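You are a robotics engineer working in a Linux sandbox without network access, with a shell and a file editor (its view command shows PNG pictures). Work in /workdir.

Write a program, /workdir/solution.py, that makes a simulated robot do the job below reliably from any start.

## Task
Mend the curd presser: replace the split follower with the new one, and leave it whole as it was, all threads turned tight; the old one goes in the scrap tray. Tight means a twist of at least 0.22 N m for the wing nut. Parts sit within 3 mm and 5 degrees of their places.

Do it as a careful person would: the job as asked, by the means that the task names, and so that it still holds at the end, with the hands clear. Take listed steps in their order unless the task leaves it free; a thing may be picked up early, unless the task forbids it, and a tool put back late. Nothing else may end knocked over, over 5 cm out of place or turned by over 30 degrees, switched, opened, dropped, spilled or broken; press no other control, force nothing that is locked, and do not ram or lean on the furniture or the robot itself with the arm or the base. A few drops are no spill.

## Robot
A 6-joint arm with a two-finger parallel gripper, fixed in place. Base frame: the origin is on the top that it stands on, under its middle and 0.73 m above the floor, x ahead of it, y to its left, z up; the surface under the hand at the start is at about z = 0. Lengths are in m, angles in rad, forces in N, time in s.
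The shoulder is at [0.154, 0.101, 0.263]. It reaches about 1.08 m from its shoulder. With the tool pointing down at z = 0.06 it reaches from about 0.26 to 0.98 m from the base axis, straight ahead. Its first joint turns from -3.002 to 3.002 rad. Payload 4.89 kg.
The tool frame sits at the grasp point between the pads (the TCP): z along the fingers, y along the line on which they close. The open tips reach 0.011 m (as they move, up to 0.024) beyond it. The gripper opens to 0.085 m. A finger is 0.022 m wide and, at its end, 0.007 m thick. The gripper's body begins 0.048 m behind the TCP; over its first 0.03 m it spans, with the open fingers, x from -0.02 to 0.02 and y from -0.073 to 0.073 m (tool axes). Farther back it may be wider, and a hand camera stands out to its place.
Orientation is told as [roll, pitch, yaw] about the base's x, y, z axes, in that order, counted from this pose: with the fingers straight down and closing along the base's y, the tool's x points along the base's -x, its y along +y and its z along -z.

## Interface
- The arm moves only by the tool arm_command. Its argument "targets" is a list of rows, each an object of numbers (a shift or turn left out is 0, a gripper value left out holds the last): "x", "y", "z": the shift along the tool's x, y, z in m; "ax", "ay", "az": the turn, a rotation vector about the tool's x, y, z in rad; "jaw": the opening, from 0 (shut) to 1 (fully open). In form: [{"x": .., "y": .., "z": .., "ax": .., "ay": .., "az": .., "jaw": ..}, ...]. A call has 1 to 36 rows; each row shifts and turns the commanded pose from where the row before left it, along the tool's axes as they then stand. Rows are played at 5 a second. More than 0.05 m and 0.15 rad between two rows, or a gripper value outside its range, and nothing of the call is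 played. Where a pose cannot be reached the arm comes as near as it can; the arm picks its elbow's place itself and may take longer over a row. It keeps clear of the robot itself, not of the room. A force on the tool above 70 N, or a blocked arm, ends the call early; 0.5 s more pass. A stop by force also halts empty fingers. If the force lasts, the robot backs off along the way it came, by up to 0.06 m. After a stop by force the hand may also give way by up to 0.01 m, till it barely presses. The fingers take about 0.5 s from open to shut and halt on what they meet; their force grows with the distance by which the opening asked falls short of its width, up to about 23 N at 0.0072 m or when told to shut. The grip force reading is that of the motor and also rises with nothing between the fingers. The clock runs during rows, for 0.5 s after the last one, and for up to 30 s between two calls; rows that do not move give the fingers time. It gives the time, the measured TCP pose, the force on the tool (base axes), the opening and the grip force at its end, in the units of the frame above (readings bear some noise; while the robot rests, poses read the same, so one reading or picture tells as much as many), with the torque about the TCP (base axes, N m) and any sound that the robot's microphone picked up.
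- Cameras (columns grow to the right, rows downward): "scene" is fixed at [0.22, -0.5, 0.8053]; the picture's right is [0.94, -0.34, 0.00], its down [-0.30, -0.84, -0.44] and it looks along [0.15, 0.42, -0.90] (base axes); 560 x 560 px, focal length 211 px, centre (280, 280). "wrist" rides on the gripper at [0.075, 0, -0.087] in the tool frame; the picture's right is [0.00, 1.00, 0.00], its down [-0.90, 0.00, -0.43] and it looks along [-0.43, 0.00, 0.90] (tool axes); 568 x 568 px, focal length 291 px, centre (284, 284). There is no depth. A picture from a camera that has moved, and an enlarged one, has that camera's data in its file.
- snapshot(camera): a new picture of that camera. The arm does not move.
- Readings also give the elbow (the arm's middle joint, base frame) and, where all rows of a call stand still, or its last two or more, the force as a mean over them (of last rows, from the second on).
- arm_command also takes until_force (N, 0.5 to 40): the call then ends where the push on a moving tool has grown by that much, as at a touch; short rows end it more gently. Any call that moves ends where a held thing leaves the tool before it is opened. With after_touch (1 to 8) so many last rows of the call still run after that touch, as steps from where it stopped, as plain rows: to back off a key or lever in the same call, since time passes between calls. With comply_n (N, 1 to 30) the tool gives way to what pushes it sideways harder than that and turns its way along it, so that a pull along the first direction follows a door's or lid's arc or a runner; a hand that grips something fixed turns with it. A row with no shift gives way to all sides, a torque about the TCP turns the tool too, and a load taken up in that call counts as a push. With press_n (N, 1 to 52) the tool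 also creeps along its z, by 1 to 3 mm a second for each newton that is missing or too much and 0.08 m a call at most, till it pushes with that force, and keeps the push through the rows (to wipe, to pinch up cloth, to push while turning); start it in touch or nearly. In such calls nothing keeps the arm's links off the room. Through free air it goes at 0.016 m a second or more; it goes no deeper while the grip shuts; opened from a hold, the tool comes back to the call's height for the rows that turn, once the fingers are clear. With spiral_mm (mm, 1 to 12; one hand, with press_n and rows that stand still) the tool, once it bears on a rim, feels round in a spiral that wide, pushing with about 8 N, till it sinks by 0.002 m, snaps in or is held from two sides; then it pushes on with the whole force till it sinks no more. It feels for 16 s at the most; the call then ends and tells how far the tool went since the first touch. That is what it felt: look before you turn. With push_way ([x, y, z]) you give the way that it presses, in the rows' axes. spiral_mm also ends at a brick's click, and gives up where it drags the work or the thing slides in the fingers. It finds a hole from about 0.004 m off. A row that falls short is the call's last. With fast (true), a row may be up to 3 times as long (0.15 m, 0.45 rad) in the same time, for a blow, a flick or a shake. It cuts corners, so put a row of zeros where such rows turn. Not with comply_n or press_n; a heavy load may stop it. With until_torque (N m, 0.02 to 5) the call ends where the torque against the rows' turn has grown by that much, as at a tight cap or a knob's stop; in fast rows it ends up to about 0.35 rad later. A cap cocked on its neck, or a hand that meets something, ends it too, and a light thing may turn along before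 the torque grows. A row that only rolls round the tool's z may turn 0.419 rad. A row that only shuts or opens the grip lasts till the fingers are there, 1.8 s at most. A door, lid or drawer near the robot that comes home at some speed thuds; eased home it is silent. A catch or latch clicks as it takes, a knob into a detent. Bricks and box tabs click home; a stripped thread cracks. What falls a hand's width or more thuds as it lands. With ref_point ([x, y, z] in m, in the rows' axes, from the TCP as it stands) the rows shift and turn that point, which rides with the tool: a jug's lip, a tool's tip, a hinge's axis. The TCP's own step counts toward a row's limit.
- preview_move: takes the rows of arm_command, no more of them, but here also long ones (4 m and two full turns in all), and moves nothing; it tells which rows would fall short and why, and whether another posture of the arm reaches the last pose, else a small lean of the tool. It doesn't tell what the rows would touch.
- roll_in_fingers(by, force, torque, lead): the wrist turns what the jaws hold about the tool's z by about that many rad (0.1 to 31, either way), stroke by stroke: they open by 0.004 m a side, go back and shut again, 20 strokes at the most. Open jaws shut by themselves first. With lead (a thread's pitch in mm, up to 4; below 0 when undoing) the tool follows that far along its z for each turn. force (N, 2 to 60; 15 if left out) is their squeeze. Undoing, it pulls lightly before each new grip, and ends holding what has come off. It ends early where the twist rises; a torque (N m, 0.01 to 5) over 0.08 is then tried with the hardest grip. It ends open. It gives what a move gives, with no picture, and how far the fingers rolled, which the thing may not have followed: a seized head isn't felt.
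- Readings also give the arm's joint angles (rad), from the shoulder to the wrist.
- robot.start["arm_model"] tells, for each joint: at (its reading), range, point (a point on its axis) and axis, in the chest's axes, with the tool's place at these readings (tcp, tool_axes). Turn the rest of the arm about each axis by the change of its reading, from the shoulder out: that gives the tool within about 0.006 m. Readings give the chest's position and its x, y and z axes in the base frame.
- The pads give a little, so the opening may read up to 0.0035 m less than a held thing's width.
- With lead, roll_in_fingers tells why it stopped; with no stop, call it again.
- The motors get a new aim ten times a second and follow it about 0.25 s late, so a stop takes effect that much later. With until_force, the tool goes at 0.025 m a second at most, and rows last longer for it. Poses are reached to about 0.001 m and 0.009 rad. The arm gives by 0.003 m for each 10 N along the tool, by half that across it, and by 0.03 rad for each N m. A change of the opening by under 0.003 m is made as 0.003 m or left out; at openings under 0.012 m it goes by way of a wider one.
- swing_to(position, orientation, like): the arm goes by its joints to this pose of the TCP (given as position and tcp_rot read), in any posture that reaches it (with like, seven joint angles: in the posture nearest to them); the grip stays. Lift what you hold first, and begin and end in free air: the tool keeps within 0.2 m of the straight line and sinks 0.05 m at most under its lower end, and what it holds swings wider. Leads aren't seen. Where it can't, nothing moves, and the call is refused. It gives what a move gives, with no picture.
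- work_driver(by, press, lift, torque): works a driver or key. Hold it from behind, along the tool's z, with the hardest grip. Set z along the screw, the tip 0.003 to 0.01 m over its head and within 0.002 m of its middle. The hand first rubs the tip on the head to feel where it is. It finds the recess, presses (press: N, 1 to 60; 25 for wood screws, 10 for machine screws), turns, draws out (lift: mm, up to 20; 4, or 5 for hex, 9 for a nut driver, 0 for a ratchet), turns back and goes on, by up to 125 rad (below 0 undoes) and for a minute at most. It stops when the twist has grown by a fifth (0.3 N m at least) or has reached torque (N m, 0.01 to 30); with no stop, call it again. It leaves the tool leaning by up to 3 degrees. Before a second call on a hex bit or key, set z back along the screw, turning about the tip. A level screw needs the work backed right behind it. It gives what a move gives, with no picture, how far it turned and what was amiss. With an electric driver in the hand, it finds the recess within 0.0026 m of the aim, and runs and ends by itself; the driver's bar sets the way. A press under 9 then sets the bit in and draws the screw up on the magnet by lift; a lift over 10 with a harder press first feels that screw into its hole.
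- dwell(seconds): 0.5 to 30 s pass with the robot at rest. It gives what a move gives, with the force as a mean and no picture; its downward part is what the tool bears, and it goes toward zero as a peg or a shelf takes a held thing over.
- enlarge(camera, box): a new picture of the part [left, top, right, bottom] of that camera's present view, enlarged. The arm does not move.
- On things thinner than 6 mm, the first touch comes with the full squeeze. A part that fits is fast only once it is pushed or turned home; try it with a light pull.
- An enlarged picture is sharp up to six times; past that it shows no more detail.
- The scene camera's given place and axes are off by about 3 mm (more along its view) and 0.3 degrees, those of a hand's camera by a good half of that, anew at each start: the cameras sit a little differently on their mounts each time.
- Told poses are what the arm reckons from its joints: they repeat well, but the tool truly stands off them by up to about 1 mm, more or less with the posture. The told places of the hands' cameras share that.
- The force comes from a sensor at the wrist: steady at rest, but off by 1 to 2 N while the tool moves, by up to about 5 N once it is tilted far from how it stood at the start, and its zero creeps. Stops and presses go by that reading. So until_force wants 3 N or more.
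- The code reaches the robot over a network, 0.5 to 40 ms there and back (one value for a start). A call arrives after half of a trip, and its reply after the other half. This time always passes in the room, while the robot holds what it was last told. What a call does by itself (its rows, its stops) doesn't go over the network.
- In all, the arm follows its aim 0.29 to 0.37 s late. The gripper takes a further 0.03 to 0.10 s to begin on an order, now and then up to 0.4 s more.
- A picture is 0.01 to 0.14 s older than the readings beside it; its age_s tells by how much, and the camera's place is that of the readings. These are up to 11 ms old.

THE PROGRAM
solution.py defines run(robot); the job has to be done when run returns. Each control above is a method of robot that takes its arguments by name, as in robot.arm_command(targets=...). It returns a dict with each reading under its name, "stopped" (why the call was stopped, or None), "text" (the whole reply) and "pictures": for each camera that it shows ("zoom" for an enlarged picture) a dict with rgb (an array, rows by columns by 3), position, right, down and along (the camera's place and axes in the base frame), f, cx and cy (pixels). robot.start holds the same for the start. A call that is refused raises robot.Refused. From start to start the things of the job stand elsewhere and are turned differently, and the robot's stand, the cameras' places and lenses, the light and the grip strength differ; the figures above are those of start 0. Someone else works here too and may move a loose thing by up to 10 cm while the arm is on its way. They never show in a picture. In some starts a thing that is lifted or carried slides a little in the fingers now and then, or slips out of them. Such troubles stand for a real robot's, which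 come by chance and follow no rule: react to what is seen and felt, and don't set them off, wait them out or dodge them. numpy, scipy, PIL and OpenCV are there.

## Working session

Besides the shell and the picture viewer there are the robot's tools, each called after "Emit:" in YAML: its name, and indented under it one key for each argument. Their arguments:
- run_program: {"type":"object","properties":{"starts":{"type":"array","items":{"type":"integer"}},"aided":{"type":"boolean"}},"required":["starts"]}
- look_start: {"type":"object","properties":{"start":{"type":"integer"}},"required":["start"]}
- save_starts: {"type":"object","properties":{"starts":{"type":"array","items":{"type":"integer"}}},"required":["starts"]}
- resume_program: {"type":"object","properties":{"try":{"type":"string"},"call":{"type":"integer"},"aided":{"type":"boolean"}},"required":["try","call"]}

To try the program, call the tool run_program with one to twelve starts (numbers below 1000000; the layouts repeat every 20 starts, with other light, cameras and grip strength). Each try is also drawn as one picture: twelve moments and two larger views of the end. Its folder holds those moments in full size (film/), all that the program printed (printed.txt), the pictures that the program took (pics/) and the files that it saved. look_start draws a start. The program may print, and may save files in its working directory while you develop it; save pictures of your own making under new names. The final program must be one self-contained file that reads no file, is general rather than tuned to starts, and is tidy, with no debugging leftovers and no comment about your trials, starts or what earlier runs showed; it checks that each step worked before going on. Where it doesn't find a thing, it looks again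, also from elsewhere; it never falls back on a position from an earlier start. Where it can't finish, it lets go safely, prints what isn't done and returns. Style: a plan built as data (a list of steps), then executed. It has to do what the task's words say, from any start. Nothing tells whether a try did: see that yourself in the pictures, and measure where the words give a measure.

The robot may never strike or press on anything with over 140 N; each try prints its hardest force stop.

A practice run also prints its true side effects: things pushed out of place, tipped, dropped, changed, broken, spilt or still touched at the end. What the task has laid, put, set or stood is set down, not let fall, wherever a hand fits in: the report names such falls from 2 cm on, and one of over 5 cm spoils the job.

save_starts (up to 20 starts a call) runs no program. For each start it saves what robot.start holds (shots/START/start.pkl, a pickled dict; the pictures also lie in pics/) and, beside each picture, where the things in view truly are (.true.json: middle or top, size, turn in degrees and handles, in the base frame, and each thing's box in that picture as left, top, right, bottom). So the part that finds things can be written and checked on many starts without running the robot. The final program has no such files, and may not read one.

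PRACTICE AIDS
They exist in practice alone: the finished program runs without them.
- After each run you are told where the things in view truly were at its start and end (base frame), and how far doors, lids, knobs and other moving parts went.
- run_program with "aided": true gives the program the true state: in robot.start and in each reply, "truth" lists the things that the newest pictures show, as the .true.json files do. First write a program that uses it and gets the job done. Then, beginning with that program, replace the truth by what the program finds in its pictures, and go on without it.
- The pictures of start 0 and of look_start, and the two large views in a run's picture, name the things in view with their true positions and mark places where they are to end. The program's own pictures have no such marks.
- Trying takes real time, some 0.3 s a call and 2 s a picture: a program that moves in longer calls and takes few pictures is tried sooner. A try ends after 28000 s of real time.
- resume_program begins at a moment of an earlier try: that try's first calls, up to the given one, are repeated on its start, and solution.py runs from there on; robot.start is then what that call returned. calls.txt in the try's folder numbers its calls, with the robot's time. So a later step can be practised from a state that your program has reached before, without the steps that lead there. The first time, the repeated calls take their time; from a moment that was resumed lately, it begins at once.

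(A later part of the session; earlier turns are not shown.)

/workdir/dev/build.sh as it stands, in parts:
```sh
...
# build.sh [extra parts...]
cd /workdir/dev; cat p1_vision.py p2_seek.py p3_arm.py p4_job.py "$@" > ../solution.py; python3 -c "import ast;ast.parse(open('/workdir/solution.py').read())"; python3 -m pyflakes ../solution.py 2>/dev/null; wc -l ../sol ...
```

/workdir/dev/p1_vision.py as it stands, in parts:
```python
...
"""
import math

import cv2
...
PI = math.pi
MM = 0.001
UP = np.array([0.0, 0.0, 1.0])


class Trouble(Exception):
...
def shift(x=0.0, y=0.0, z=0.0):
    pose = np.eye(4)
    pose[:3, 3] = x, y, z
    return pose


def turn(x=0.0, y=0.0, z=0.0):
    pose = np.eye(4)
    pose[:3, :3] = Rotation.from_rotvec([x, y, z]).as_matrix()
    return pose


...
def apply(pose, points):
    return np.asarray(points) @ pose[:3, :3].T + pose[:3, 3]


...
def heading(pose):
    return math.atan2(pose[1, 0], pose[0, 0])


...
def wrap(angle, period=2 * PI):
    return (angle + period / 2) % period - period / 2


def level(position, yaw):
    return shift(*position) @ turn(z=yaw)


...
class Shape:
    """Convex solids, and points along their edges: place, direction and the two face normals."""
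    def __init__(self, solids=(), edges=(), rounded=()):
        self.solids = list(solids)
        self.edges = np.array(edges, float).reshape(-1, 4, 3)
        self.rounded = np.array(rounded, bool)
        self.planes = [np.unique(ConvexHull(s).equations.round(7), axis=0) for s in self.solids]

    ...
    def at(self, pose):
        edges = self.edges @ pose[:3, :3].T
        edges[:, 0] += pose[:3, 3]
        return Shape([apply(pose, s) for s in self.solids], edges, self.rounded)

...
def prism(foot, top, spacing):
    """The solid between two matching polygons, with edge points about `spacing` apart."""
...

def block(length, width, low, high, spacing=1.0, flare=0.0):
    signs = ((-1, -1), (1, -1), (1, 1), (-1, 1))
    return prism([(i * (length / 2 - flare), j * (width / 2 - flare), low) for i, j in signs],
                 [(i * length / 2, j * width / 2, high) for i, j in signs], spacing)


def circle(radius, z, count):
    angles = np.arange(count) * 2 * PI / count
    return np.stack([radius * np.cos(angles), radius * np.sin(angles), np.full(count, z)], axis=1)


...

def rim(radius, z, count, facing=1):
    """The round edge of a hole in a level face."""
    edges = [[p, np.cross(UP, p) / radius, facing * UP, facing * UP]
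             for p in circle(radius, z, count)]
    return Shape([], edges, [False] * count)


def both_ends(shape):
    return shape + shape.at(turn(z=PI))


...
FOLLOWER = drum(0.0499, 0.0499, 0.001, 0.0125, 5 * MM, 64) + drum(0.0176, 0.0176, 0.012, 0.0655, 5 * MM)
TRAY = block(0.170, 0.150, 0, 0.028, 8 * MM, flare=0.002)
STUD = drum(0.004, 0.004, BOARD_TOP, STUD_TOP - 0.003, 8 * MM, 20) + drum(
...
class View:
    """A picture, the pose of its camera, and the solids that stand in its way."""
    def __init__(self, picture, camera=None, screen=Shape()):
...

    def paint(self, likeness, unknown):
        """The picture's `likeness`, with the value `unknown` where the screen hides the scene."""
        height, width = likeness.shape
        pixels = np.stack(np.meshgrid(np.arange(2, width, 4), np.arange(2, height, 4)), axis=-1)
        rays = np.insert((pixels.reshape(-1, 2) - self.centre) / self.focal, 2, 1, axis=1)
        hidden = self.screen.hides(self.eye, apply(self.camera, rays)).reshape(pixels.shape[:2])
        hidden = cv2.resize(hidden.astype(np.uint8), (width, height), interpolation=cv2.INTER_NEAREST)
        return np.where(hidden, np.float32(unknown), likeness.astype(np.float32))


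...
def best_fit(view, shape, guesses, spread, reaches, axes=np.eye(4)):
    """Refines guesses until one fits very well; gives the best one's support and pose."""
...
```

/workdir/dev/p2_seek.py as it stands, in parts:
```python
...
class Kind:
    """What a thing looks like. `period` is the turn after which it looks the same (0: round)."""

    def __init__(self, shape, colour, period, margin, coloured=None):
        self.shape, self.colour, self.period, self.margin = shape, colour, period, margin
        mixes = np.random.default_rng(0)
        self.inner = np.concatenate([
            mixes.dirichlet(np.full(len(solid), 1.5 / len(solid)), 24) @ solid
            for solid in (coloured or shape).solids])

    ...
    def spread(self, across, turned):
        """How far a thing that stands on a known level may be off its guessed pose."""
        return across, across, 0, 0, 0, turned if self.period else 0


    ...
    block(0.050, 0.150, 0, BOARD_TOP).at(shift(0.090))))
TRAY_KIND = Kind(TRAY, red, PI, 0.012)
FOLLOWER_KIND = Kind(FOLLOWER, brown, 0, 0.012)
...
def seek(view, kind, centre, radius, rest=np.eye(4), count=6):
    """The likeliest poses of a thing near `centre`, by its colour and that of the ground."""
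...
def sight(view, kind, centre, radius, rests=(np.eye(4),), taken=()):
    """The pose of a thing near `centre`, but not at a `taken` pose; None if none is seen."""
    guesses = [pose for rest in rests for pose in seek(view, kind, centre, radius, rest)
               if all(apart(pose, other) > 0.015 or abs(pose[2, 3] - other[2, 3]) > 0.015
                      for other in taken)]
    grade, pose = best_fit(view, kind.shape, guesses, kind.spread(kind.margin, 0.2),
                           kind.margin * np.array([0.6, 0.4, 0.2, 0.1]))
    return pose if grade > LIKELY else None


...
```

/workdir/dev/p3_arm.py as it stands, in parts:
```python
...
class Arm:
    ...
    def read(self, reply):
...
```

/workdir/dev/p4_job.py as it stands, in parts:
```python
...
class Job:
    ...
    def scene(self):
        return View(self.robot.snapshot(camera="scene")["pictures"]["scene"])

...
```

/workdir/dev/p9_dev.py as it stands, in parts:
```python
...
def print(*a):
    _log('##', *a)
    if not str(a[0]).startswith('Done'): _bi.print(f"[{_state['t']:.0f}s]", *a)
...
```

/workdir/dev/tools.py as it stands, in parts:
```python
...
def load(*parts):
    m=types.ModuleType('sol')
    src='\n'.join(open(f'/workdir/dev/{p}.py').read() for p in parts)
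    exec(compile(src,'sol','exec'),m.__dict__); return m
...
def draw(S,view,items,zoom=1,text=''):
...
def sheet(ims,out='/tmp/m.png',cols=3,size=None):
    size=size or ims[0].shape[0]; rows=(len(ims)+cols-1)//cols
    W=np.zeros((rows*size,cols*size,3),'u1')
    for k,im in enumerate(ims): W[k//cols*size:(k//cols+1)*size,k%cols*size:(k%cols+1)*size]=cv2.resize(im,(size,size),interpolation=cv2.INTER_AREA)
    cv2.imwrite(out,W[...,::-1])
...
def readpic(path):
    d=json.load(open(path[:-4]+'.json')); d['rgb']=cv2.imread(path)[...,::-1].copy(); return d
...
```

```bash
cd /workdir; grep -E "FIT|CAL|##" runs/011_start5/log.txt | cut -c1-220; tail -70 runs/011_start5/log.txt | cut -c1-200
```

```text
   FIT1 presser measure_presser.sight.best_fit s0.86 of3 (300.1 -518.7 0.0 y90.0 p0.0 r0.0)  
   CAL (299.4 -519.7 0.0 y90.0 p0.0 r0.0) corr (-0.7 0.7 0.4 y0.1 p-0.0 r-0.0) [0.88, 0.9, 0.86, 0.87]
   FIT2 tray survey.sight.best_fit s0.32 of2 (420.6 -311.0 0.0 y121.0 p0.0 r0.0)  TRUE [405, -250] z0 y-90.0 t0
   FIT3 tray survey.sight.best_fit s0.43 of6 (397.9 -251.7 0.0 y108.8 p0.0 r0.0)  TRUE [405, -250] z0 y-90.0 t0
   FIT4 tray survey.sight.best_fit none of 0
   FIT5 tray survey.sight.best_fit s0.55 of6 (414.4 -258.6 0.0 y89.9 p0.0 r0.0)  TRUE [405, -250] z0 y-90.0 t0
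   FIT6 follower survey.sight.best_fit s0.97 of6 (216.6 -820.5 0.0 y0.0 p0.0 r0.0)  TRUE [217, -822] z0 y-50.0 t0
## Done: find the presser, the tray and the new follower.
   FIT7 nut view_nut.view_at.best_fit s0.97 of11 (299.3 -434.8 156.0 y-90.1 p0.0 r0.0)  TRUE [300, -435] z156 y-90.0 t0
   FIT8 nut view_nut.view_at.best_fit s0.95 of11 (300.0 -435.0 156.2 y-24.9 p0.0 r0.0)  TRUE [300, -435] z156 y-25.0 t0
   FIT9 nut view_nut.view_at.best_fit s0.97 of11 (299.6 -435.1 163.2 y-91.5 p0.0 r0.0)  TRUE [300, -435] z163 y88.0 t0
## Done: unscrew the near nut.
   FIT10 nut approach.view_at.best_fit s0.98 of1 (299.5 -435.4 163.2 y-91.8 p0.0 r0.0)  TRUE [300, -435] z163 y88.0 t0
   FIT11 nut lower.check_hold.best_fit s0.96 of5 (128.9 -519.1 19.5 y-85.7 p-0.3 r-0.6) inhand(-0.1 -0.1 -25.8 y4.7 p-0.1 r-0.4) TRUE [130, -519] z20 y94.0 t0
   FIT12 nut carry.view_at.best_fit s0.92 of1 (129.0 -519.8 0.0 y-90.0 p0.0 r0.0)  TRUE [129, -520] z0 y90.0 t0
## Done: lay the near nut aside.
   FIT13 nut view_nut.view_at.best_fit s0.96 of11 (299.3 -604.8 156.0 y-90.2 p0.0 r0.0)  TRUE [300, -605] z156 y-90.0 t0
   FIT14 nut view_nut.view_at.best_fit s0.94 of11 (299.7 -604.7 155.7 y-24.2 p0.0 r0.0)  TRUE [300, -605] z156 y-24.0 t0
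   FIT15 nut view_nut.view_at.best_fit s0.99 of11 (299.0 -605.0 163.2 y-119.5 p0.0 r0.0)  TRUE [300, -605] z163 y-119.0 t0
## Done: unscrew the far nut.
   FIT16 nut approach.view_at.best_fit s0.96 of1 (299.1 -605.0 163.2 y-119.6 p0.0 r0.0)  TRUE [300, -605] z163 y-119.0 t0
   FIT17 nut lower.check_hold.best_fit s0.96 of5 (127.8 -409.5 20.5 y-79.8 p0.4 r-0.5) inhand(-0.2 -0.1 -25.2 y9.9 p0.3 r-0.4) TRUE [128, -410] z20 y-80.0 t0
   FIT18 nut carry.view_at.best_fit s0.93 of1 (130.5 -410.3 0.0 y-89.4 p0.0 r0.0)  TRUE [131, -411] z0 y-89.0 t0
## Done: lay the far nut aside.
   FIT19 bar approach.view_at.best_fit s0.90 of1 (299.3 -520.1 138.0 y-90.1 p0.0 r0.0)  TRUE [300, -520] z138 y-90.0 t0
   FIT20 bar lower.check_hold.best_fit s0.88 of5 (19.3 -558.7 19.1 y-90.2 p0.1 r0.1) inhand(-0.4 -0.1 -25.9 y-0.1 p0.2 r0.0) TRUE [19, -559] z19 y-90.0 t0
   FIT21 bar carry.view_at.best_fit s0.87 of1 (19.4 -558.6 0.0 y-90.2 p0.0 r0.0)  TRUE [20, -559] z0 y-90.0 t0
## Done: lay the cross bar aside.
   FIT22 tray find.sight.best_fit s0.55 of5 (414.8 -249.7 0.0 y90.0 p0.0 r0.0)  TRUE [405, -250] z0 y-90.0 t0
   FIT23 tray find.sight.best_fit s0.74 of6 (406.4 -249.7 0.0 y90.0 p0.0 r0.0)  TRUE [405, -250] z0 y-90.0 t0
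   FIT24 follower approach.view_at.best_fit s0.67 of1 (299.3 -520.1 72.0 y-90.0 p0.0 r0.0)  TRUE [300, -520] z72 y-90.0 t0
   FIT25 tray tray_floor.sight.best_fit s0.51 of6 (401.3 -249.3 0.0 y89.8 p0.0 r0.0)  TRUE [405, -250] z0 y-90.0 t0
   FIT26 tray tray_floor.sight.best_fit s0.73 of6 (405.7 -252.1 0.0 y89.9 p0.0 r0.0)  TRUE [405, -250] z0 y-90.0 t0
   FIT27 follower lower.check_hold.best_fit s0.80 of5 (405.3 -252.2 43.1 y-90.1 p-0.1 r-0.1) inhand(-0.1 -0.0 -63.9 y-0.0 p-0.2 r0.1) TRUE [406, -252] z43 y-90.0 t0
   FIT28 follower carry.view_at.best_fit s0.81 of1 (406.4 -252.4 4.0 y89.9 p0.0 r0.0)  TRUE [407, -252] z4 y-90.0 t0
## Done: put the split follower in the scrap tray.
   FIT29 mould install.mould.best_fit s0.90 of1 (299.5 -519.9 0.0 y-90.0 p0.0 r0.0)  TRUE [300, -520] z24 y-90.0 t0
   FIT30 follower find.sight.best_fit s0.89 of3 (216.5 -821.0 0.0 y0.0 p0.0 r0.0)  TRUE [217, -822] z0 y-50.0 t0
   FIT31 follower approach.view_at.best_fit s0.84 of1 (216.5 -821.0 0.0 y0.0 p0.0 r0.0)  TRUE [217, -822] z0 y-50.0 t0
   FIT32 follower lower.check_hold.best_fit s0.77 of5 (300.5 -520.4 115.2 y-90.4 p-1.0 r0.1) inhand(0.7 -0.2 -63.5 y0.0 p-1.2 r-0.2) TRUE [301, -520] z114 y-51.0 t0
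   FIT33 follower carry.view_at.best_fit s0.73 of1 (299.6 -520.0 72.0 y-90.0 p0.0 r0.0)  TRUE [300, -520] z72 y-51.0 t0
## Done: put the new follower in the mould.
   FIT34 bar find.sight.best_fit s0.94 of2 (19.5 -558.4 0.0 y89.7 p0.0 r0.0)  TRUE [20, -559] z0 y-90.0 t0
   FIT35 bar approach.view_at.best_fit s0.94 of1 (19.5 -558.7 0.0 y89.8 p0.0 r0.0)  TRUE [20, -559] z0 y-90.0 t0
   FIT36 bar find.sight.best_fit none of 0
   FIT37 bar find.sight.best_fit s0.96 of5 (66.3 -646.8 0.0 y89.7 p0.0 r0.0)  TRUE [66, -648] z0 y-90.0 t0
   FIT38 bar approach.view_at.best_fit s0.90 of1 (65.9 -647.2 0.0 y89.6 p0.0 r0.0)  TRUE [66, -648] z0 y-90.0 t0
   FIT39 bar lower.check_hold.best_fit s0.92 of5 (299.0 -520.4 189.5 y-89.7 p0.3 r0.4) inhand(0.3 0.1 -25.4 y0.0 p0.2 r0.3) TRUE [299, -520] z190 y-90.0 t0
   FIT40 bar carry.view_at.best_fit s0.91 of1 (298.9 -519.3 138.0 y-89.8 p0.0 r0.0)  TRUE [299, -520] z138 y-90.0 t0
## Done: put the cross bar on the studs.
   FIT41 nut find.sight.best_fit s0.74 of1 (130.4 -409.7 0.0 y90.5 p0.0 r0.0)  TRUE [131, -411] z0 y-89.0 t0
   FIT42 nut approach.view_at.best_fit s0.95 of1 (130.3 -410.2 0.0 y90.4 p0.0 r0.0)  TRUE [131, -411] z0 y-89.0 t0
   FIT43 nut lower.check_hold.best_fit s1.00 of5 (298.4 -605.2 190.0 y-90.0 p0.2 r0.0) inhand(0.2 -0.1 -25.0 y-0.1 p-0.0 r-0.1) TRUE [299, -605] z190 y-90.0 t0
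   FIT44 nut carry.view_at.best_fit s0.97 of1 (299.2 -605.0 163.5 y-91.5 p0.0 r0.0)  TRUE [300, -605] z163 y-91.0 t0
## Done: put the far nut on its stud.
   FIT45 nut view_nut.view_at.best_fit s0.98 of11 (299.2 -605.1 163.3 y-91.6 p0.0 r0.0)  TRUE [300, -605] z163 y-91.0 t0
   FIT46 nut view_nut.view_at.best_fit s0.95 of11 (299.6 -605.1 154.9 y-2.1 p0.0 r0.0)  TRUE [300, -605] z155 y-2.0 t0
   FIT47 nut view_nut.view_at.best_fit s0.94 of11 (299.5 -605.1 155.0 y-42.2 p0.0 r0.0)  TRUE [300, -605] z155 y-42.0 t0
   FIT48 nut view_nut.view_at.best_fit s0.94 of11 (299.3 -605.2 154.6 y-103.6 p0.0 r0.0)  TRUE [300, -605] z155 y-103.0 t0
   FIT49 nut view_nut.view_at.best_fit s0.94 of11 (299.3 -605.1 155.0 y-48.8 p0.0 r0.0)  TRUE [300, -605] z155 y-49.0 t0
   FIT50 nut view_nut.view_at.best_fit s0.96 of11 (299.3 -605.0 154.7 y-133.9 p0.0 r0.0)  TRUE [300, -605] z155 y-134.0 t0
## Could not screw the far nut down: the nut does not run down its thread.
## Not done: screw the far nut down; put the near nut on its stud; screw the near nut down; tighten the far nut; tighten the near nut; check the presser; lift the hand clear.
484 t617.0 run_down.spin n2 p 299.0 -604.8 185.1 r -5 3 161 j7 -1.56 F[0.6, -1.1, 0.1] Tz0.04 g18.0  
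485 t619.6 run_down.spin.roll n8{'until_torque': 0.12} p 299.4 -604.8 184.5 r 4 -4 -2978 j7 1.58 F[3.4, -0.4, -0.2] Tz0.06 g18.0  
486 t620.6 run_down.spin.jaws n1 p 299.4 -604.8 184.4 r 2 -2 -2979 j7 1.58 F[0.1, -1.1, -1.1] Tz0.01 g50.8  
487 t622.9 spin.wind_back.roll n8 p 299.0 -604.8 184.5 r -5 0 162 j7 -1.56 F[-0.1, -1.3, -0.4] Tz0.03 g50.8  
488 t624.2 run_down.spin n2 p 299.0 -604.8 184.7 r -3 0 160 j7 -1.56 F[0.2, -1.1, 0.1] Tz0.02 g18.0  
489 t626.5 run_down.spin.roll n8{'until_torque': 0.12} p 299.5 -604.7 183.9 r 0 -2 -2976 j7 1.57 F[0.8, -1.2, 0.1] Tz0.04 g18.0  
490 t627.5 run_down.spin.jaws n1 p 299.5 -604.7 183.9 r 9 -5 -2975 j7 1.58 F[-0.1, -0.5, -0.4] Tz0.02 g50.8  
491 t629.7 spin.wind_back.roll n8 p 299.1 -604.5 183.6 r -3 -2 162 j7 -1.57 F[-0.3, -0.8, -0.3] Tz0.03 g50.8  
492 t631.1 run_down.spin n2 p 299.0 -604.7 183.9 r -5 -2 162 j7 -1.57 F[0.2, -1.6, 0.3] Tz0.0 g18.0  
493 t634.1 run_down.spin.roll n8{'until_torque': 0.12} p 299.7 -604.8 183.5 r 4 -3 -2974 j7 1.57 F[3.5, -1.8, 0.4] Tz0.07 g18.0  
494 t635.1 run_down.spin.jaws n1 p 299.3 -604.8 183.5 r 4 -3 -2976 j7 1.57 F[0.1, -0.4, -0.3] Tz0.02 g50.8  
495 t637.3 spin.wind_back.roll n8 p 299.5 -604.9 183.3 r -4 -2 166 j7 -1.57 F[-0.2, -0.1, 0.6] Tz0.01 g50.8  
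496 t638.5 run_down.spin n2 p 299.5 -604.9 183.7 r -4 -2 166 j7 -1.57 F[-0.2, -0.6, 1.2] Tz0.0 g18.0  
497 t641.9 run_down.spin.roll n8{'until_torque': 0.12} p 299.3 -604.9 183.1 r 4 -2 -2979 j7 1.58 F[-0.4, -0.1, -0.6] Tz0.05 g18.0  
498 t643.3 run_down.spin.jaws n1 p 299.3 -604.9 183.0 r 4 0 -2981 j7 1.58 F[0.2, -0.4, -0.7] Tz0.03 g50.8  
499 t645.5 spin.wind_back.roll n8 p 299.1 -604.9 182.6 r -5 2 160 j7 -1.56 F[0.6, -0.5, -0.3] Tz0.02 g50.8  
500 t646.7 run_down.spin n2 p 299.0 -604.8 182.7 r -5 2 160 j7 -1.56 F[0.4, 0.1, -0.1] Tz0.02 g18.0  
501 t649.3 run_down.spin.roll n8{'until_torque': 0.12} p 299.6 -604.7 181.9 r 2 0 -2979 j7 1.58 F[3.3, -2.1, -0.4] Tz0.05 g17.6  
502 t650.3 run_down.spin.jaws n1 p 298.7 -604.8 181.9 r 2 0 -2979 j7 1.58 F[0.6, -1.1, -0.4] Tz0.01 g51.6  
503 t652.5 spin.wind_back.roll n8 p 299.1 -604.8 182.0 r -2 -2 159 j7 -1.56 F[0.7, -1.6, -0.3] Tz0.02 g51.6  
504 t653.9 run_down.spin n2 p 299.1 -605.0 182.4 r -2 -2 159 j7 -1.56 F[1.1, -1.7, 0.4] Tz0.01 g17.6  
505 t656.1 run_down.spin.roll n8{'until_torque': 0.12} p 299.7 -604.8 181.8 r 3 2 -2978 j7 1.58 F[3.1, -1.9, -0.5] Tz0.05 g17.6  
506 t657.1 run_down.spin.jaws n1 p 298.5 -604.5 181.8 r 2 2 -2980 j7 1.58 F[0.8, -0.7, -0.3] Tz0.02 g51.6  
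507 t659.3 spin.wind_back.roll n8 p 299.0 -604.6 181.5 r -1 0 160 j7 -1.56 F[-0.1, -1.1, -0.3] Tz0.02 g51.6  
508 t660.7 run_down.spin n2 p 299.0 -604.6 181.9 r -1 0 160 j7 -1.56 F[-0.4, -1.5, 0.6] Tz0.02 g17.6  
509 t663.3 run_down.spin.roll n8{'until_torque': 0.12} p 299.4 -604.8 181.2 r 0 -2 -2977 j7 1.58 F[0.3, -1.0, 0.5] Tz0.02 g16.8  
510 t664.3 run_down.spin.jaws n1 p 299.4 -604.8 181.2 r 0 -2 -2977 j7 1.58 F[-0.1, -1.0, -0.1] Tz0.02 g50.8  
511 t666.5 spin.wind_back.roll n8 p 299.3 -605.1 181.3 r -3 2 162 j7 -1.56 F[0.2, -1.5, -0.2] Tz0.02 g50.8  
512 t667.7 run_down.spin n2 p 299.3 -604.8 181.5 r -2 2 162 j7 -1.56 F[-0.2, -0.2, 1.1] Tz0.02 g16.8  
513 t671.1 run_down.spin.roll n8{'until_torque': 0.12} p 299.3 -604.8 180.9 r 4 -2 -2974 j7 1.57 F[0.3, -0.2, -0.6] Tz-0.01 g16.8  
514 t673.1 run_down.spin.jaws n1 p 299.4 -604.9 182.1 r 4 -2 -2974 j7 1.57 F[0.0, -0.5, -0.2] Tz0.01 g50.8  
515 t675.3 spin.wind_back.roll n8 p 299.4 -605.1 181.9 r -5 0 166 j7 -1.57 F[0.4, -1.0, 0.2] Tz0.01 g50.8  
516 t676.5 run_down.spin n2 p 299.4 -604.9 182.2 r -3 -2 164 j7 -1.57 F[0.0, 0.1, 1.1] Tz0.01 g16.8  
517 t677.5 run_down.spin.roll n2{'until_torque': 0.12} p 299.4 -604.9 182.1 r -5 0 -422 j7 -0.98 F[0.0, -1.3, -0.5] Tz0.04 g16.8  
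518 t678.5 run_down.spin.jaws n1 p 299.4 -604.9 182.0 r -3 0 -422 j7 -0.98 F[-0.1, -1.0, -0.9] Tz0.02 g50.8  
519 t679.6 view_at.look.pause n0 p 299.4 -604.9 182.1 r -5 0 -422 j7 -0.98 F[-0.2, -1.1, -0.9] Tz0.02 g50.8  
520 enlarge view_at.look.picture 
   FIT46 nut view_nut.view_at.best_fit s0.95 of11 (299.6 -605.1 154.9 y-2.1 p0.0 r0.0)  TRUE [300, -605] z155 y-2.0 t0
521 t680.5 spin.wind_back.roll n1 p 299.5 -604.9 182.0 r -3 0 -40 j7 -1.36 F[0.2, -1.1, -0.3] Tz0.03 g50.8  
522 t681.7 run_down.spin n2 p 299.5 -604.9 182.1 r -3 0 -39 j7 -1.36 F[0.5, -0.9, 0.0] Tz0.02 g18.0  
523 t682.7 run_down.spin.roll n2{'until_torque': 0.12} p 299.6 -605.0 181.9 r -5 0 -738 j7 -0.66 F[0.7, -0.9, -0.2] Tz0.02 g18.0  
524 t683.7 run_down.spin.jaws n1 p 299.6 -605.0 181.9 r -5 0 -738 j7 -0.66 F[0.4, -0.7, 0.0] Tz0.03 g50.8  
525 t684.7 view_at.look.pause n0 p 299.6 -605.0 181.9 r -5 0 -738 j7 -0.66 F[0.5, -0.6, -0.1] Tz0.02 g50.8  
526 enlarge view_at.look.picture 
   FIT47 nut view_nut.view_at.best_fit s0.94 of11 (299.5 -605.1 155.0 y-42.2 p0.0 r0.0)  TRUE [300, -605] z155 y-42.0 t0
527 t685.6 spin.wind_back.roll n1 p 299.6 -605.0 181.9 r -5 0 -738 j7 -0.66 F[0.6, -0.5, -0.1] Tz0.03 g50.8  
528 t686.8 run_down.spin n2 p 299.6 -605.0 182.1 r -5 0 -738 j7 -0.66 F[0.7, -0.8, 0.6] Tz0.02 g18.0  
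529 t688.4 run_down.spin.roll n3{'until_torque': 0.12} p 299.4 -605.0 181.9 r -2 -5 -1812 j7 0.41 F[-0.1, -0.5, 0.1] Tz0.05 g18.0  
530 t689.6 run_down.spin.jaws n1 p 299.4 -605.0 181.8 r -2 -3 -1812 j7 0.41 F[0.2, -0.6, -0.1] Tz0.02 g50.8  
531 t690.6 view_at.look.pause n0 p 299.4 -605.1 181.8 r -2 -3 -1812 j7 0.41 F[0.1, -0.6, 0.0] Tz0.02 g50.8  
532 enlarge view_at.look.picture 
   FIT48 nut view_nut.view_at.best_fit s0.94 of11 (299.3 -605.2 154.6 y-103.6 p0.0 r0.0)  TRUE [300, -605] z155 y-103.0 t0
533 t691.5 spin.wind_back.roll n1 p 299.4 -605.0 181.8 r -2 -3 -1812 j7 0.41 F[-0.1, -0.7, -0.2] Tz0.02 g50.8  
534 t692.7 run_down.spin n2 p 299.4 -605.1 182.0 r 0 -5 -1812 j7 0.41 F[0.0, -0.5, 0.1] Tz0.02 g18.0  
535 t693.9 run_down.spin.roll n3 p 299.5 -605.0 182.2 r -2 -3 -852 j7 -0.55 F[0.2, -0.7, -0.2] Tz0.02 g18.0  
536 t694.9 run_down.spin.jaws n1 p 299.5 -605.1 182.2 r -2 -3 -852 j7 -0.55 F[-0.2, -0.8, -0.8] Tz0.03 g50.8  
537 t695.9 view_at.look.pause n0 p 299.4 -605.1 182.2 r -2 -3 -852 j7 -0.55 F[-0.3, -0.7, -0.6] Tz0.03 g50.8  
538 enlarge view_at.look.picture 
   FIT49 nut view_nut.view_at.best_fit s0.94 of11 (299.3 -605.1 155.0 y-48.8 p0.0 r0.0)  TRUE [300, -605] z155 y-49.0 t0
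539 t696.8 spin.wind_back.roll n1 p 299.5 -605.1 182.2 r -2 -3 -852 j7 -0.55 F[-0.2, -0.6, -0.8] Tz0.03 g50.8  
540 t698.0 run_down.spin n2 p 299.5 -605.0 182.4 r -2 -3 -852 j7 -0.55 F[-0.2, -0.3, 0.6] Tz0.01 g18.0  
541 t699.4 run_down.spin.roll n4{'until_torque': 0.12} p 299.3 -605.1 182.1 r -2 -2 -2339 j7 0.94 F[-0.2, -0.8, 0.0] Tz0.03 g18.0  
542 t700.4 run_down.spin.jaws n1 p 299.3 -605.1 182.1 r -2 -2 -2339 j7 0.94 F[-0.1, -0.5, -0.1] Tz0.02 g50.8  
543 t701.4 view_at.look.pause n0 p 299.3 -605.1 182.1 r 0 -2 -2339 j7 0.94 F[-0.3, -0.7, 0.0] Tz0.03 g50.8  
544 enlarge view_at.look.picture 
   FIT50 nut view_nut.view_at.best_fit s0.96 of11 (299.3 -605.0 154.7 y-133.9 p0.0 r0.0)  TRUE [300, -605] z155 y-134.0 t0
545 t702.5 give_up.jaws n1 p 299.3 -605.1 182.0 r -2 -2 -2339 j7 0.94 F[-0.2, -0.5, 0.1] Tz0.03 g85.2  
546 t704.1 give_up.rise.move n5 p 299.2 -603.5 359.6 r 2 -5 -2338 j7 0.94 F[0.2, -0.5, -0.8] Tz0.0 g85.2  
## Could not screw the far nut down: the nut does not run down its thread.
## Not done: screw the far nut down; put the near nut on its stud; screw the near nut down; tighten the far nut; tighten the near nut; check the presser; lift the hand clear.
```

```bash
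cd /workdir; cat > dev/t_fits.py <<'EOF'
from tools import *
def loadfit(S,path):
    d=pickle.load(open(path,'rb'))
    rgb=cv2.imdecode(d['png'],1)[...,::-1].copy()
    v=S.View(dict(rgb=rgb,f=d['focal'],cx=d['centre'][0]+.5,cy=d['centre'][1]+.5),d['camera'],S.Shape(d['solids']))
    return v,d
if __name__=='__main__':
    S=load('p1_vision','p2_seek')
    SH=dict(nut=S.NUT,bar=S.BAR,follower=S.FOLLOWER,tray=S.TRAY,presser=S.PRESSER,mould=S.MOULD)
    ims=[]
    for n in sys.argv[2:]:
        v,d=loadfit(S,f"/workdir/runs/{sys.argv[1]}/fits/{int(n):03d}.pkl")
        ims.append(draw(S,v,[(SH[d['shape']],d['pose'])] if d['pose'] is not None else [],1,f"{n} {d['shape']} {d['grade']:.2f}"))
    sheet(ims,cols=min(3,len(ims)),size=560)
EOF
cd dev; python3 t_fits.py 011_start5 22 23 24 25 26 28; grep -h -A12 -i '"name": "scrap' ../shots/5/pics/*scene*.true.json | head -40
```

```text
{"time_s": 0.0, "things": [{"name": "curd mould", "centre": [0.3, -0.52, 0.062], "size": [0.11, 0.11, 0.075], "yaw": -90.0, "tilt": 0, "foot_top_z": [0.024, 0.099], "box": [260, 347, 305, 401]}, {"name": "new follower", "centre": [0.217, -0.822, 0.033], "size": [0.1, 0.1, 0.066], "yaw": -50.0, "tilt": 0, "foot_top_z": [0.0, 0.066], "box": [382, 386, 426, 431]}, {"name": "cross bar", "centre": [0.3, -0.52, 0.147], "size": [0.216, 0.036, 0.018], "yaw": -90.0, "tilt": 0, "foot_top_z": [0.138, 0.156], "box": [235, 346, 331, 370]}, {"name": "wing nut", "centre": [0.3, -0.435, 0.166], "size": [0.042, 0.018, 0.021], "yaw": -90.0, "tilt": 0, "foot_top_z": [0.156, 0.177], "box": [235, 352, 254, 362]}, {"name": "wing nut", "centre": [0.3, -0.605, 0.166], "size": [0.042, 0.018, 0.021], "yaw": -90.0, "tilt": 0, "foot_top_z": [0.156, 0.177], "box": [311, 348, 330, 357]}, {"name": "split follower", "centre":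 [0.3, -0.52, 0.105], "size": [0.1, 0.1, 0.066], "yaw": -90.0, "tilt": 0, "foot_top_z": [0.072, 0.138], "box": [263, 366, 303, 389]}, {"name": "scrap", "top": [0.405, -0.25, 0.004], "size": [0.164, 0.144], "yaw": -90.0}, {"name": "scrap tray", "centre": [0.405, -0.25, 0.015], "size": [0.17, 0.15, 0.03], "yaw": -90.0, "tilt": 0, "foot_top_z": [0.0, 0.03], "box": [152, 326, 221, 379]}]}
```

View /tmp/m.png

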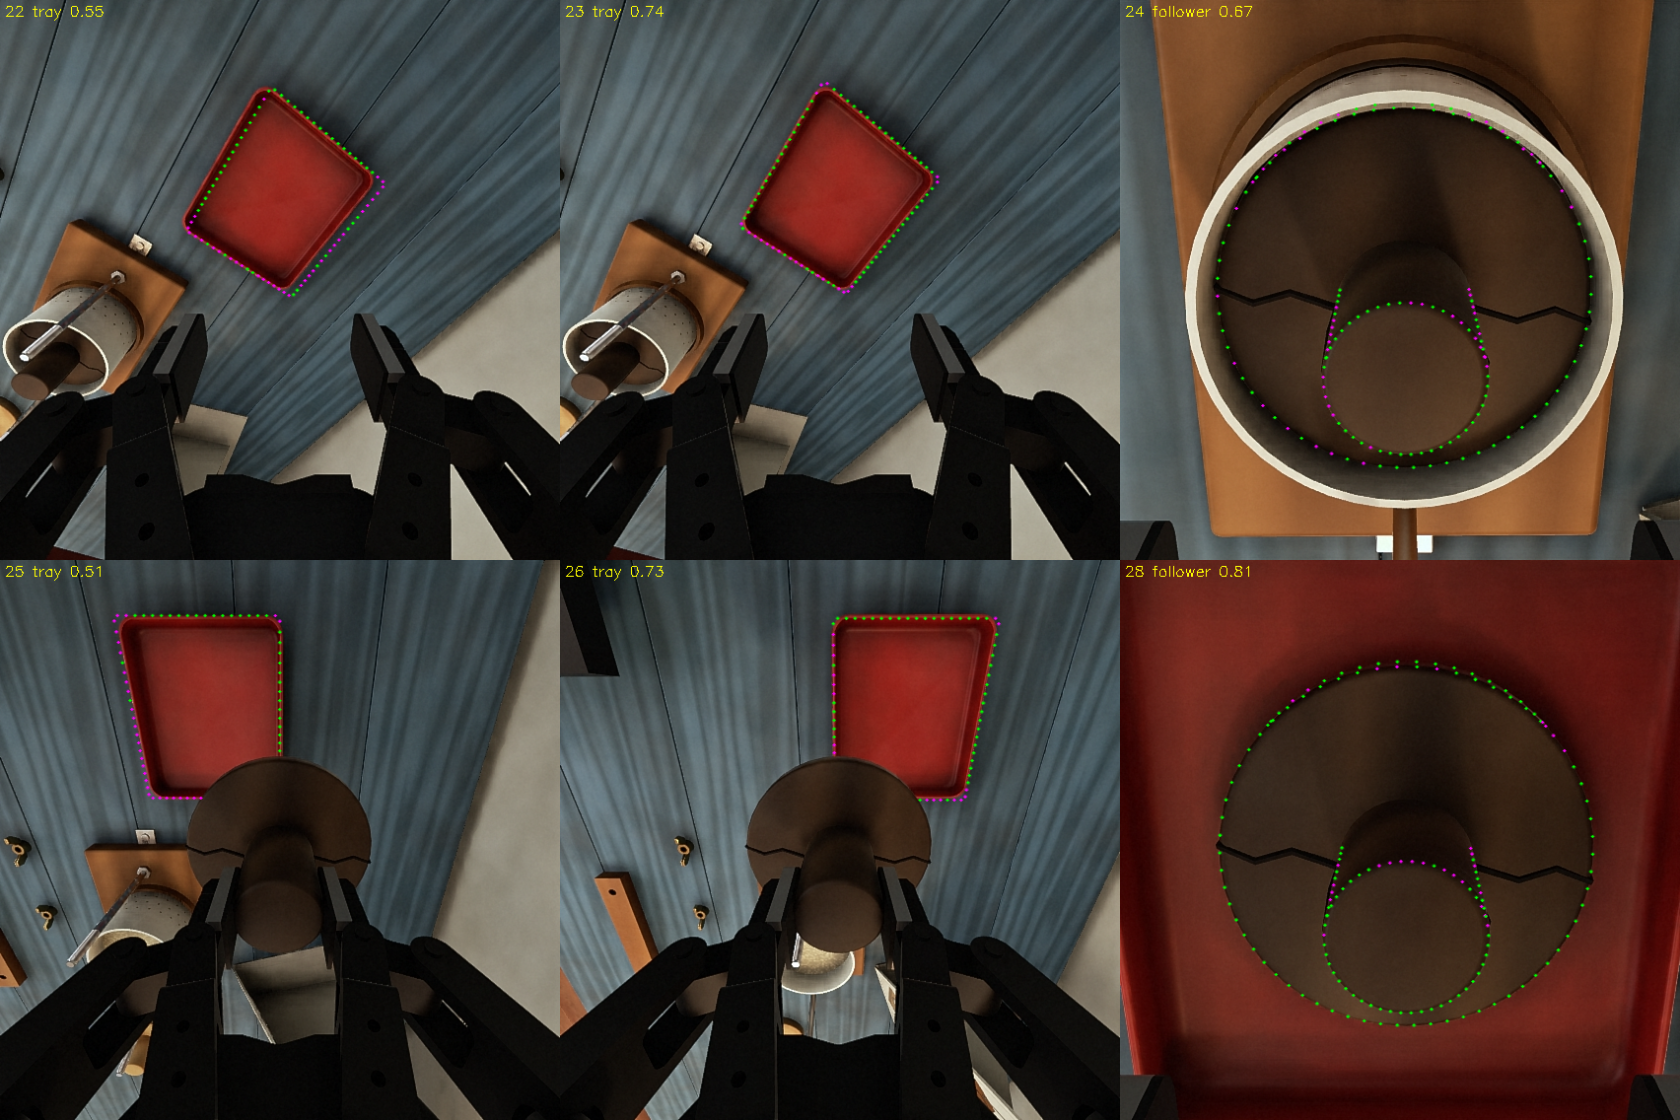

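```bash
cd /workdir; ls runs/013_start5 runs/013_start5/film; cat runs/013_start5/printed.txt | head; sed -n 110,118p runs/013_start5/calls.txt | cut -c1-300; tail -5 runs/013_start5/calls.txt | cut -c1-300; grep -l "left the tool" runs/*/log.txt runs/*/printed.txt 2>/dev/null
```

```text
runs/013_start5:
calls.txt
film
film.png
fits
log.txt
pics
printed.txt
solution.py

runs/013_start5/film:
00_0s.png
01_23s.png
02_47s.png
03_71s.png
04_96s.png
05_121s.png
06_151s.png
07_187s.png
08_236s.png
09_295s.png
10_366s.png
11_441s.png
[168s]   it slipped from the fingers
[337s] engage (299.0 -605.1 163.0 y-90.2 p0.0 r0.0)
[439s] STOP 260:162.5/-170 980:159.8/-170 1879:156.8/-169 2174:155.4/-84
end at 441.1 calls 309
110 160.8 s arm_command
111 162.6 s arm_command
112 163.8 s arm_command
113 163.8 s preview_move
114 166.1 s arm_command
115 168.1 s arm_command
116 169.7 s arm_command
117 170.9 s arm_command
118 171.7 s arm_command
305 437.9 s arm_command
306 438.9 s dwell
307 439.0 s enlarge
308 440.1 s arm_command
309 441.1 s arm_command
runs/012_start5/log.txt
runs/013_start5/log.txt
```

```bash
cd /workdir; grep -n "left the tool" -B3 -A1 runs/012_start5/log.txt | cut -c1-260; grep -n "" runs/011_start5/log.txt | sed -n 108,135p | cut -c1-170
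```

```text
141-131 t151.3  n2 p 283.8 -424.0 180.1 r -30 -8 2597 j7 2.31 F[-56.3, 33.4, 7.1] Tz0.08 g0.0  
142-132 t152.3  n2 p 284.1 -423.3 180.2 r -30 -7 2519 j7 2.39 F[-55.6, 36.6, 9.0] Tz0.05 g0.0  
143-133 t153.3  n2 p 284.2 -422.6 180.3 r -35 0 2456 j7 2.44 F[-53.9, 39.1, 9.7] Tz0.68 g0.0  
144:134 t154.6  n2 p 283.9 -422.5 179.8 r -38 -18 2386 j7 2.52 F[-3.9, 0.5, 0.0] Tz0.03 g0.0 stopped in row 2: the held thing left the tool; the commanded pose is now the measured one 
145-135 t155.8 jaws n1 p 279.1 -422.9 177.5 r -35 -12 2382 j7 2.51 F[-19.0, -1.0, -4.1] Tz0.12 g52.0  
108:96 t153.5 free_place.travel.move n4 p 298.3 -519.3 360.5 r 5 -2 -1580 j7 0.20 F[-0.2, -0.4, 0.8] Tz0.01 g50.8  
109:97 t154.6 free_place.look.pause n0 p 298.4 -519.0 360.1 r 5 -4 -1580 j7 0.20 F[-0.2, -0.4, 0.6] Tz0.0 g50.8  
110:98 snapshot free_place.look.picture 
111:99 preview_move lay_aside.free_place.reaches every row is in reach
112:100 t155.4 grasp.approach.jaws n1 p 298.4 -519.0 360.1 r 5 -4 -1580 j7 0.20 F[-0.3, -0.2, 0.8] Tz0.0 g50.8  
113:101 preview_move approach.travel.reaches every row is in reach
114:102 t156.9 approach.travel.move n4 p 299.2 -434.9 259.7 r 7 -1 -1599 j7 0.25 F[-0.1, -0.6, 0.0] Tz0.02 g50.8  
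115:103 t157.7 approach.travel.move n1 p 299.0 -435.2 233.0 r 5 2 -1597 j7 0.25 F[0.0, -0.2, 0.3] Tz0.02 g50.8  
116:104 t158.7 view_at.look.pause n0 p 299.0 -435.3 233.3 r 7 0 -1597 j7 0.25 F[-0.2, -0.2, 0.0] Tz0.02 g50.8  
117:105 enlarge view_at.look.picture 
118:   FIT10 nut approach.view_at.best_fit s0.98 of1 (299.5 -435.4 163.2 y-91.8 p0.0 r0.0)  TRUE [300, -435] z163 y88.0 t0
119:106 t159.6 grasp.settle.move n1 p 299.2 -435.3 212.4 r 5 0 -1606 j7 0.26 F[0.2, -0.4, 0.9] Tz0.03 g50.8  
120:107 t161.4 take.grasp.feel n6{'until_force': 6} p 299.3 -435.4 189.1 r 7 0 -1606 j7 0.26 F[-0.3, -0.2, -0.2] Tz0.03 g50.8  
121:108 t162.2 grasp.settle.move n1 p 299.3 -435.4 189.1 r 7 0 -1606 j7 0.26 F[-0.5, 0.1, -0.1] Tz0.03 g50.8  
122:109 t163.2 take.grasp.jaws n1 p 299.3 -435.5 189.1 r 7 0 -1606 j7 0.26 F[-0.9, -0.1, -0.2] Tz0.03 g18.0  
123:110 t165.0 carry.take.feel n6{'until_force': 9} p 299.7 -435.2 206.7 r 7 0 -1606 j7 0.26 F[0.8, -0.3, -0.3] Tz0.01 g18.0  
124:111 t166.2 travel.rise.move n3 p 299.4 -435.4 260.5 r 7 0 -1606 j7 0.26 F[-0.1, 0.2, -1.1] Tz0.02 g18.0  
125:112 preview_move lower.travel.reaches every row is in reach
126:113 t168.4 lower.travel.move n8 p 128.2 -518.8 259.3 r 0 -3 -1579 j7 -0.12 F[0.5, -0.1, -1.1] Tz0.02 g18.0  
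127:114 t170.8 lower.travel.move n9 p 129.2 -519.1 44.9 r -2 -3 -1579 j7 -0.12 F[0.4, -0.9, -0.5] Tz0.03 g18.0  
128:115 t171.8 check_hold.look.pause n0 p 129.1 -519.1 45.3 r -2 -3 -1579 j7 -0.12 F[0.6, -0.7, -0.5] Tz0.03 g18.0  
129:116 enlarge check_hold.look.picture 
130:   FIT11 nut lower.check_hold.best_fit s0.96 of5 (128.9 -519.1 19.5 y-85.7 p-0.3 r-0.6) inhand(-0.1 -0.1 -25.8 y4.7 p-0.1 r-0.4) TRUE [130, -519] z20 y94.0 t0
131:117 t172.7 lower.settle.move n1 p 129.2 -519.3 35.8 r 10 6 -1655 j7 -0.05 F[0.2, -0.5, 0.3] Tz0.02 g18.0  
132:118 t173.5 lower.settle.move n1 p 129.1 -520.5 35.8 r 10 -3 -1655 j7 -0.05 F[-0.1, -0.7, 0.4] Tz0.03 g18.0  
133:119 t174.3 lower.settle.move n1 p 130.4 -519.3 35.5 r 2 5 -1655 j7 -0.04 F[-0.2, -0.5, -0.3] Tz0.02 g18.0  
134:120 t175.1 lower.settle.move n1 p 128.6 -520.4 35.4 r 10 5 -1655 j7 -0.05 F[0.5, -0.7, -0.3] Tz0.02 g18.0  
135:121 t177.7 carry.lower.feel n13{'until_force': 4} p 129.0 -520.3 25.6 r 10 5 -1655 j7 -0.05 F[0.5, -1.0, -0.5] Tz0.04 g18.0 stopped in row 10: the force on the tool c
```

```bash
cd /workdir/dev; python3 - <<'EOF'
import re
p=open('p1_vision.py').read()
p=p.replace('''def rim(radius, z, count, facing=1):''','''def pan(length, width, height, corner, flare, spacing):
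    """A block with round corners, of which only the outline counts."""
    arc = circle(1, 0, 16)[:5]
    outline = [apply(turn(z=k * PI / 2), arc) for k in range(4)]
    middles = [(i * (length / 2 - corner), j * (width / 2 - corner), 0)
               for i, j in ((1, 1), (-1, 1), (-1, -1), (1, -1))]
    foot, top = (np.concatenate([way * radius + middle for way, middle in zip(outline, middles)])
                 for radius in (corner - flare, corner))
    solid = prism(foot, top + height * UP, spacing)
    return Shape(solid.solids, solid.edges, [True] * len(solid.edges))


def rim(radius, z, count, facing=1):''')
p=p.replace("TRAY = block(0.170, 0.150, 0, 0.028, 8 * MM, flare=0.002)","TRAY = pan(0.170, 0.150, 0.029, 0.012, 0.002, 8 * MM)")
p=p.replace('''def block(length, width, low, high, spacing=1.0, flare=0.0):
    signs = ((-1, -1), (1, -1), (1, 1), (-1, 1))
    return prism([(i * (length / 2 - flare), j * (width / 2 - flare), low) for i, j in signs],
                 [(i * length / 2, j * width / 2, high) for i, j in signs], spacing)
''','''def block(length, width, low, high, spacing=1.0):
    outline = [(i * length / 2, j * width / 2, 0) for i, j in QUADRANTS]
    return prism(outline + low * UP, outline + high * UP, spacing)
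''')
p=p.replace('''               for i, j in ((1, 1), (-1, 1), (-1, -1), (1, -1))]''','''               for i, j in QUADRANTS]''').replace('''    middles = [(i * (length / 2 - corner), j * (width / 2 - corner), 0)
               for i, j in QUADRANTS]''','''    middles = [(i * (length / 2 - corner), j * (width / 2 - corner), 0) for i, j in QUADRANTS]''')
p=p.replace("UP = np.array([0.0, 0.0, 1.0])\n","UP = np.array([0.0, 0.0, 1.0])\nQUADRANTS = ((1, 1), (-1, 1), (-1, -1), (1, -1))\n")
p=p.replace("import math\n","import copy\nimport math\n",1)
p=p.replace('''    def paint(self, likeness, unknown):''','''    def tinted(self, tint):
        """The same view, with edges only where `tint(rgb)` changes."""
        view = copy.copy(self)
        view.tone = np.repeat(tint(self.smooth)[..., None], 3, axis=2)
        return view

    def paint(self, likeness, unknown):''')
open('p1_vision.py','w').write(p)
p=open('p2_seek.py').read()
p=p.replace('''    def __init__(self, shape, colour, period, margin, coloured=None):
        self.shape, self.colour, self.period, self.margin = shape, colour, period, margin
''','''    def __init__(self, shape, colour, period, margin, coloured=None, tint=None):
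        self.shape, self.colour, self.period, self.margin = shape, colour, period, margin
        self.tint = tint
''')
p=p.replace("TRAY_KIND = Kind(TRAY, red, PI, 0.012)","TRAY_KIND = Kind(TRAY, red, PI, 0.012, both_ends(\n    block(0.03, 0.14, 0, 0.02).at(shift(0.065)) + block(0.16, 0.02, 0, 0.02).at(shift(y=0.06))), redness)")
p=p.replace('''    grade, pose = best_fit(view, kind.shape, guesses, kind.spread(kind.margin, 0.2),''','''    view = view.tinted(kind.tint) if kind.tint else view
    grade, pose = best_fit(view, kind.shape, guesses, kind.spread(kind.margin, 0.2),''')
open('p2_seek.py','w').write(p)
EOF
cat > t_tray.py <<'EOF'
from t_fits import *
S=load('p1_vision','p2_seek')
bf=S.best_fit
def spy(*a,**k):
    r=bf(*a,**k); spy.g=r[0]; return r
S.best_fit=spy
ims=[]
for n in (2,3,5,22,25,26):
    v,d=loadfit(S,f"/workdir/runs/011_start5/fits/{n:03d}.pkl")
    t=time.time(); p=S.sight(v,S.TRAY_KIND,(0.3,-0.52),0.5)
    print(n,round(spy.g,2),None if p is None else (p[:2,3]*1e3,math.degrees(S.heading(p))),round(time.time()-t,1))
    if p is not None: ims.append(draw(S,v,[(S.TRAY,p)]))
for s in range(20):
    f=glob.glob(f'/workdir/shots/{s}/pics/*scene.png')[0]
    tr=[t for t in json.load(open(f[:-4]+'.true.json'))['things'] if t['name']=='scrap tray'][0]
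    v=S.View(readpic(f)); p=S.sight(v,S.TRAY_KIND,tr['centre'][:2],0.5)
    print(s,round(spy.g,2),None if p is None else ((p[:2,3]-tr['centre'][:2])*1e3,round(math.degrees(S.wrap(S.heading(p)-math.radians(tr['yaw']),math.pi)))))
EOF
python3 t_tray.py
```

```text
2 0.0 None 0.1
3 0.81 (array([ 403.91, -247.87]), 90.24482474427228) 0.3
5 0.43 None 0.2
22 0.64 (array([ 404.77, -257.58]), 89.94896755073124) 0.3
25 0.44 None 0.3
26 0.92 (array([ 404.61, -248.78]), 90.16811583505068) 0.3Traceback (most recent call last):
  File "/workdir/dev/t_tray.py", line 15, in <module>
    tr=[t for t in json.load(open(f[:-4]+'.true.json'))['things'] if t['name']=='scrap tray'][0]
       ~~~~~~~~~~~~~~~~~~~~~~~~~~~~~~~~~~~~~~~~~~~~~~~~~~~~~~~~~~~~~~~~~~~~~~~~~~~~~~~~~~~~~~^^^
IndexError: list index out of range
```

```bash
cd /workdir/dev; cat > /tmp/t.py <<'EOF'
import sys; sys.path.insert(0,'/workdir/dev')
from t_fits import *
S=load('p1_vision','p2_seek')
ims=[]
for n in (5,22,25):
    v,d=loadfit(S,f"/workdir/runs/011_start5/fits/{n:03d}.pkl")
    g=S.seek(v,S.TRAY_KIND,(0.3,-0.52),0.5)
    print([(p[:2,3]*1e3,round(math.degrees(S.heading(p)))) for p in g])
    w=v.tinted(S.redness); w.rgb=(w.tone*300+60)
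    ims.append(draw(S,w,[(S.TRAY,S.level((.405,-.25,0),math.pi/2))]))
sheet(ims,size=568)
EOF
python3 /tmp/t.py
```

```text
[(array([ 408., -260.]), 0), (array([ 408., -304.]), 170), (array([ 444., -248.]), 40)]
[(array([ 404., -256.]), 90), (array([ 404., -220.]), 0), (array([ 408., -292.]), 170), (array([ 368., -256.]), 90), (array([ 440., -252.]), 50)]
[(array([ 396., -240.]), 0), (array([ 400., -276.]), 0), (array([ 396., -204.]), 0), (array([ 360., -240.]), 120)]
```

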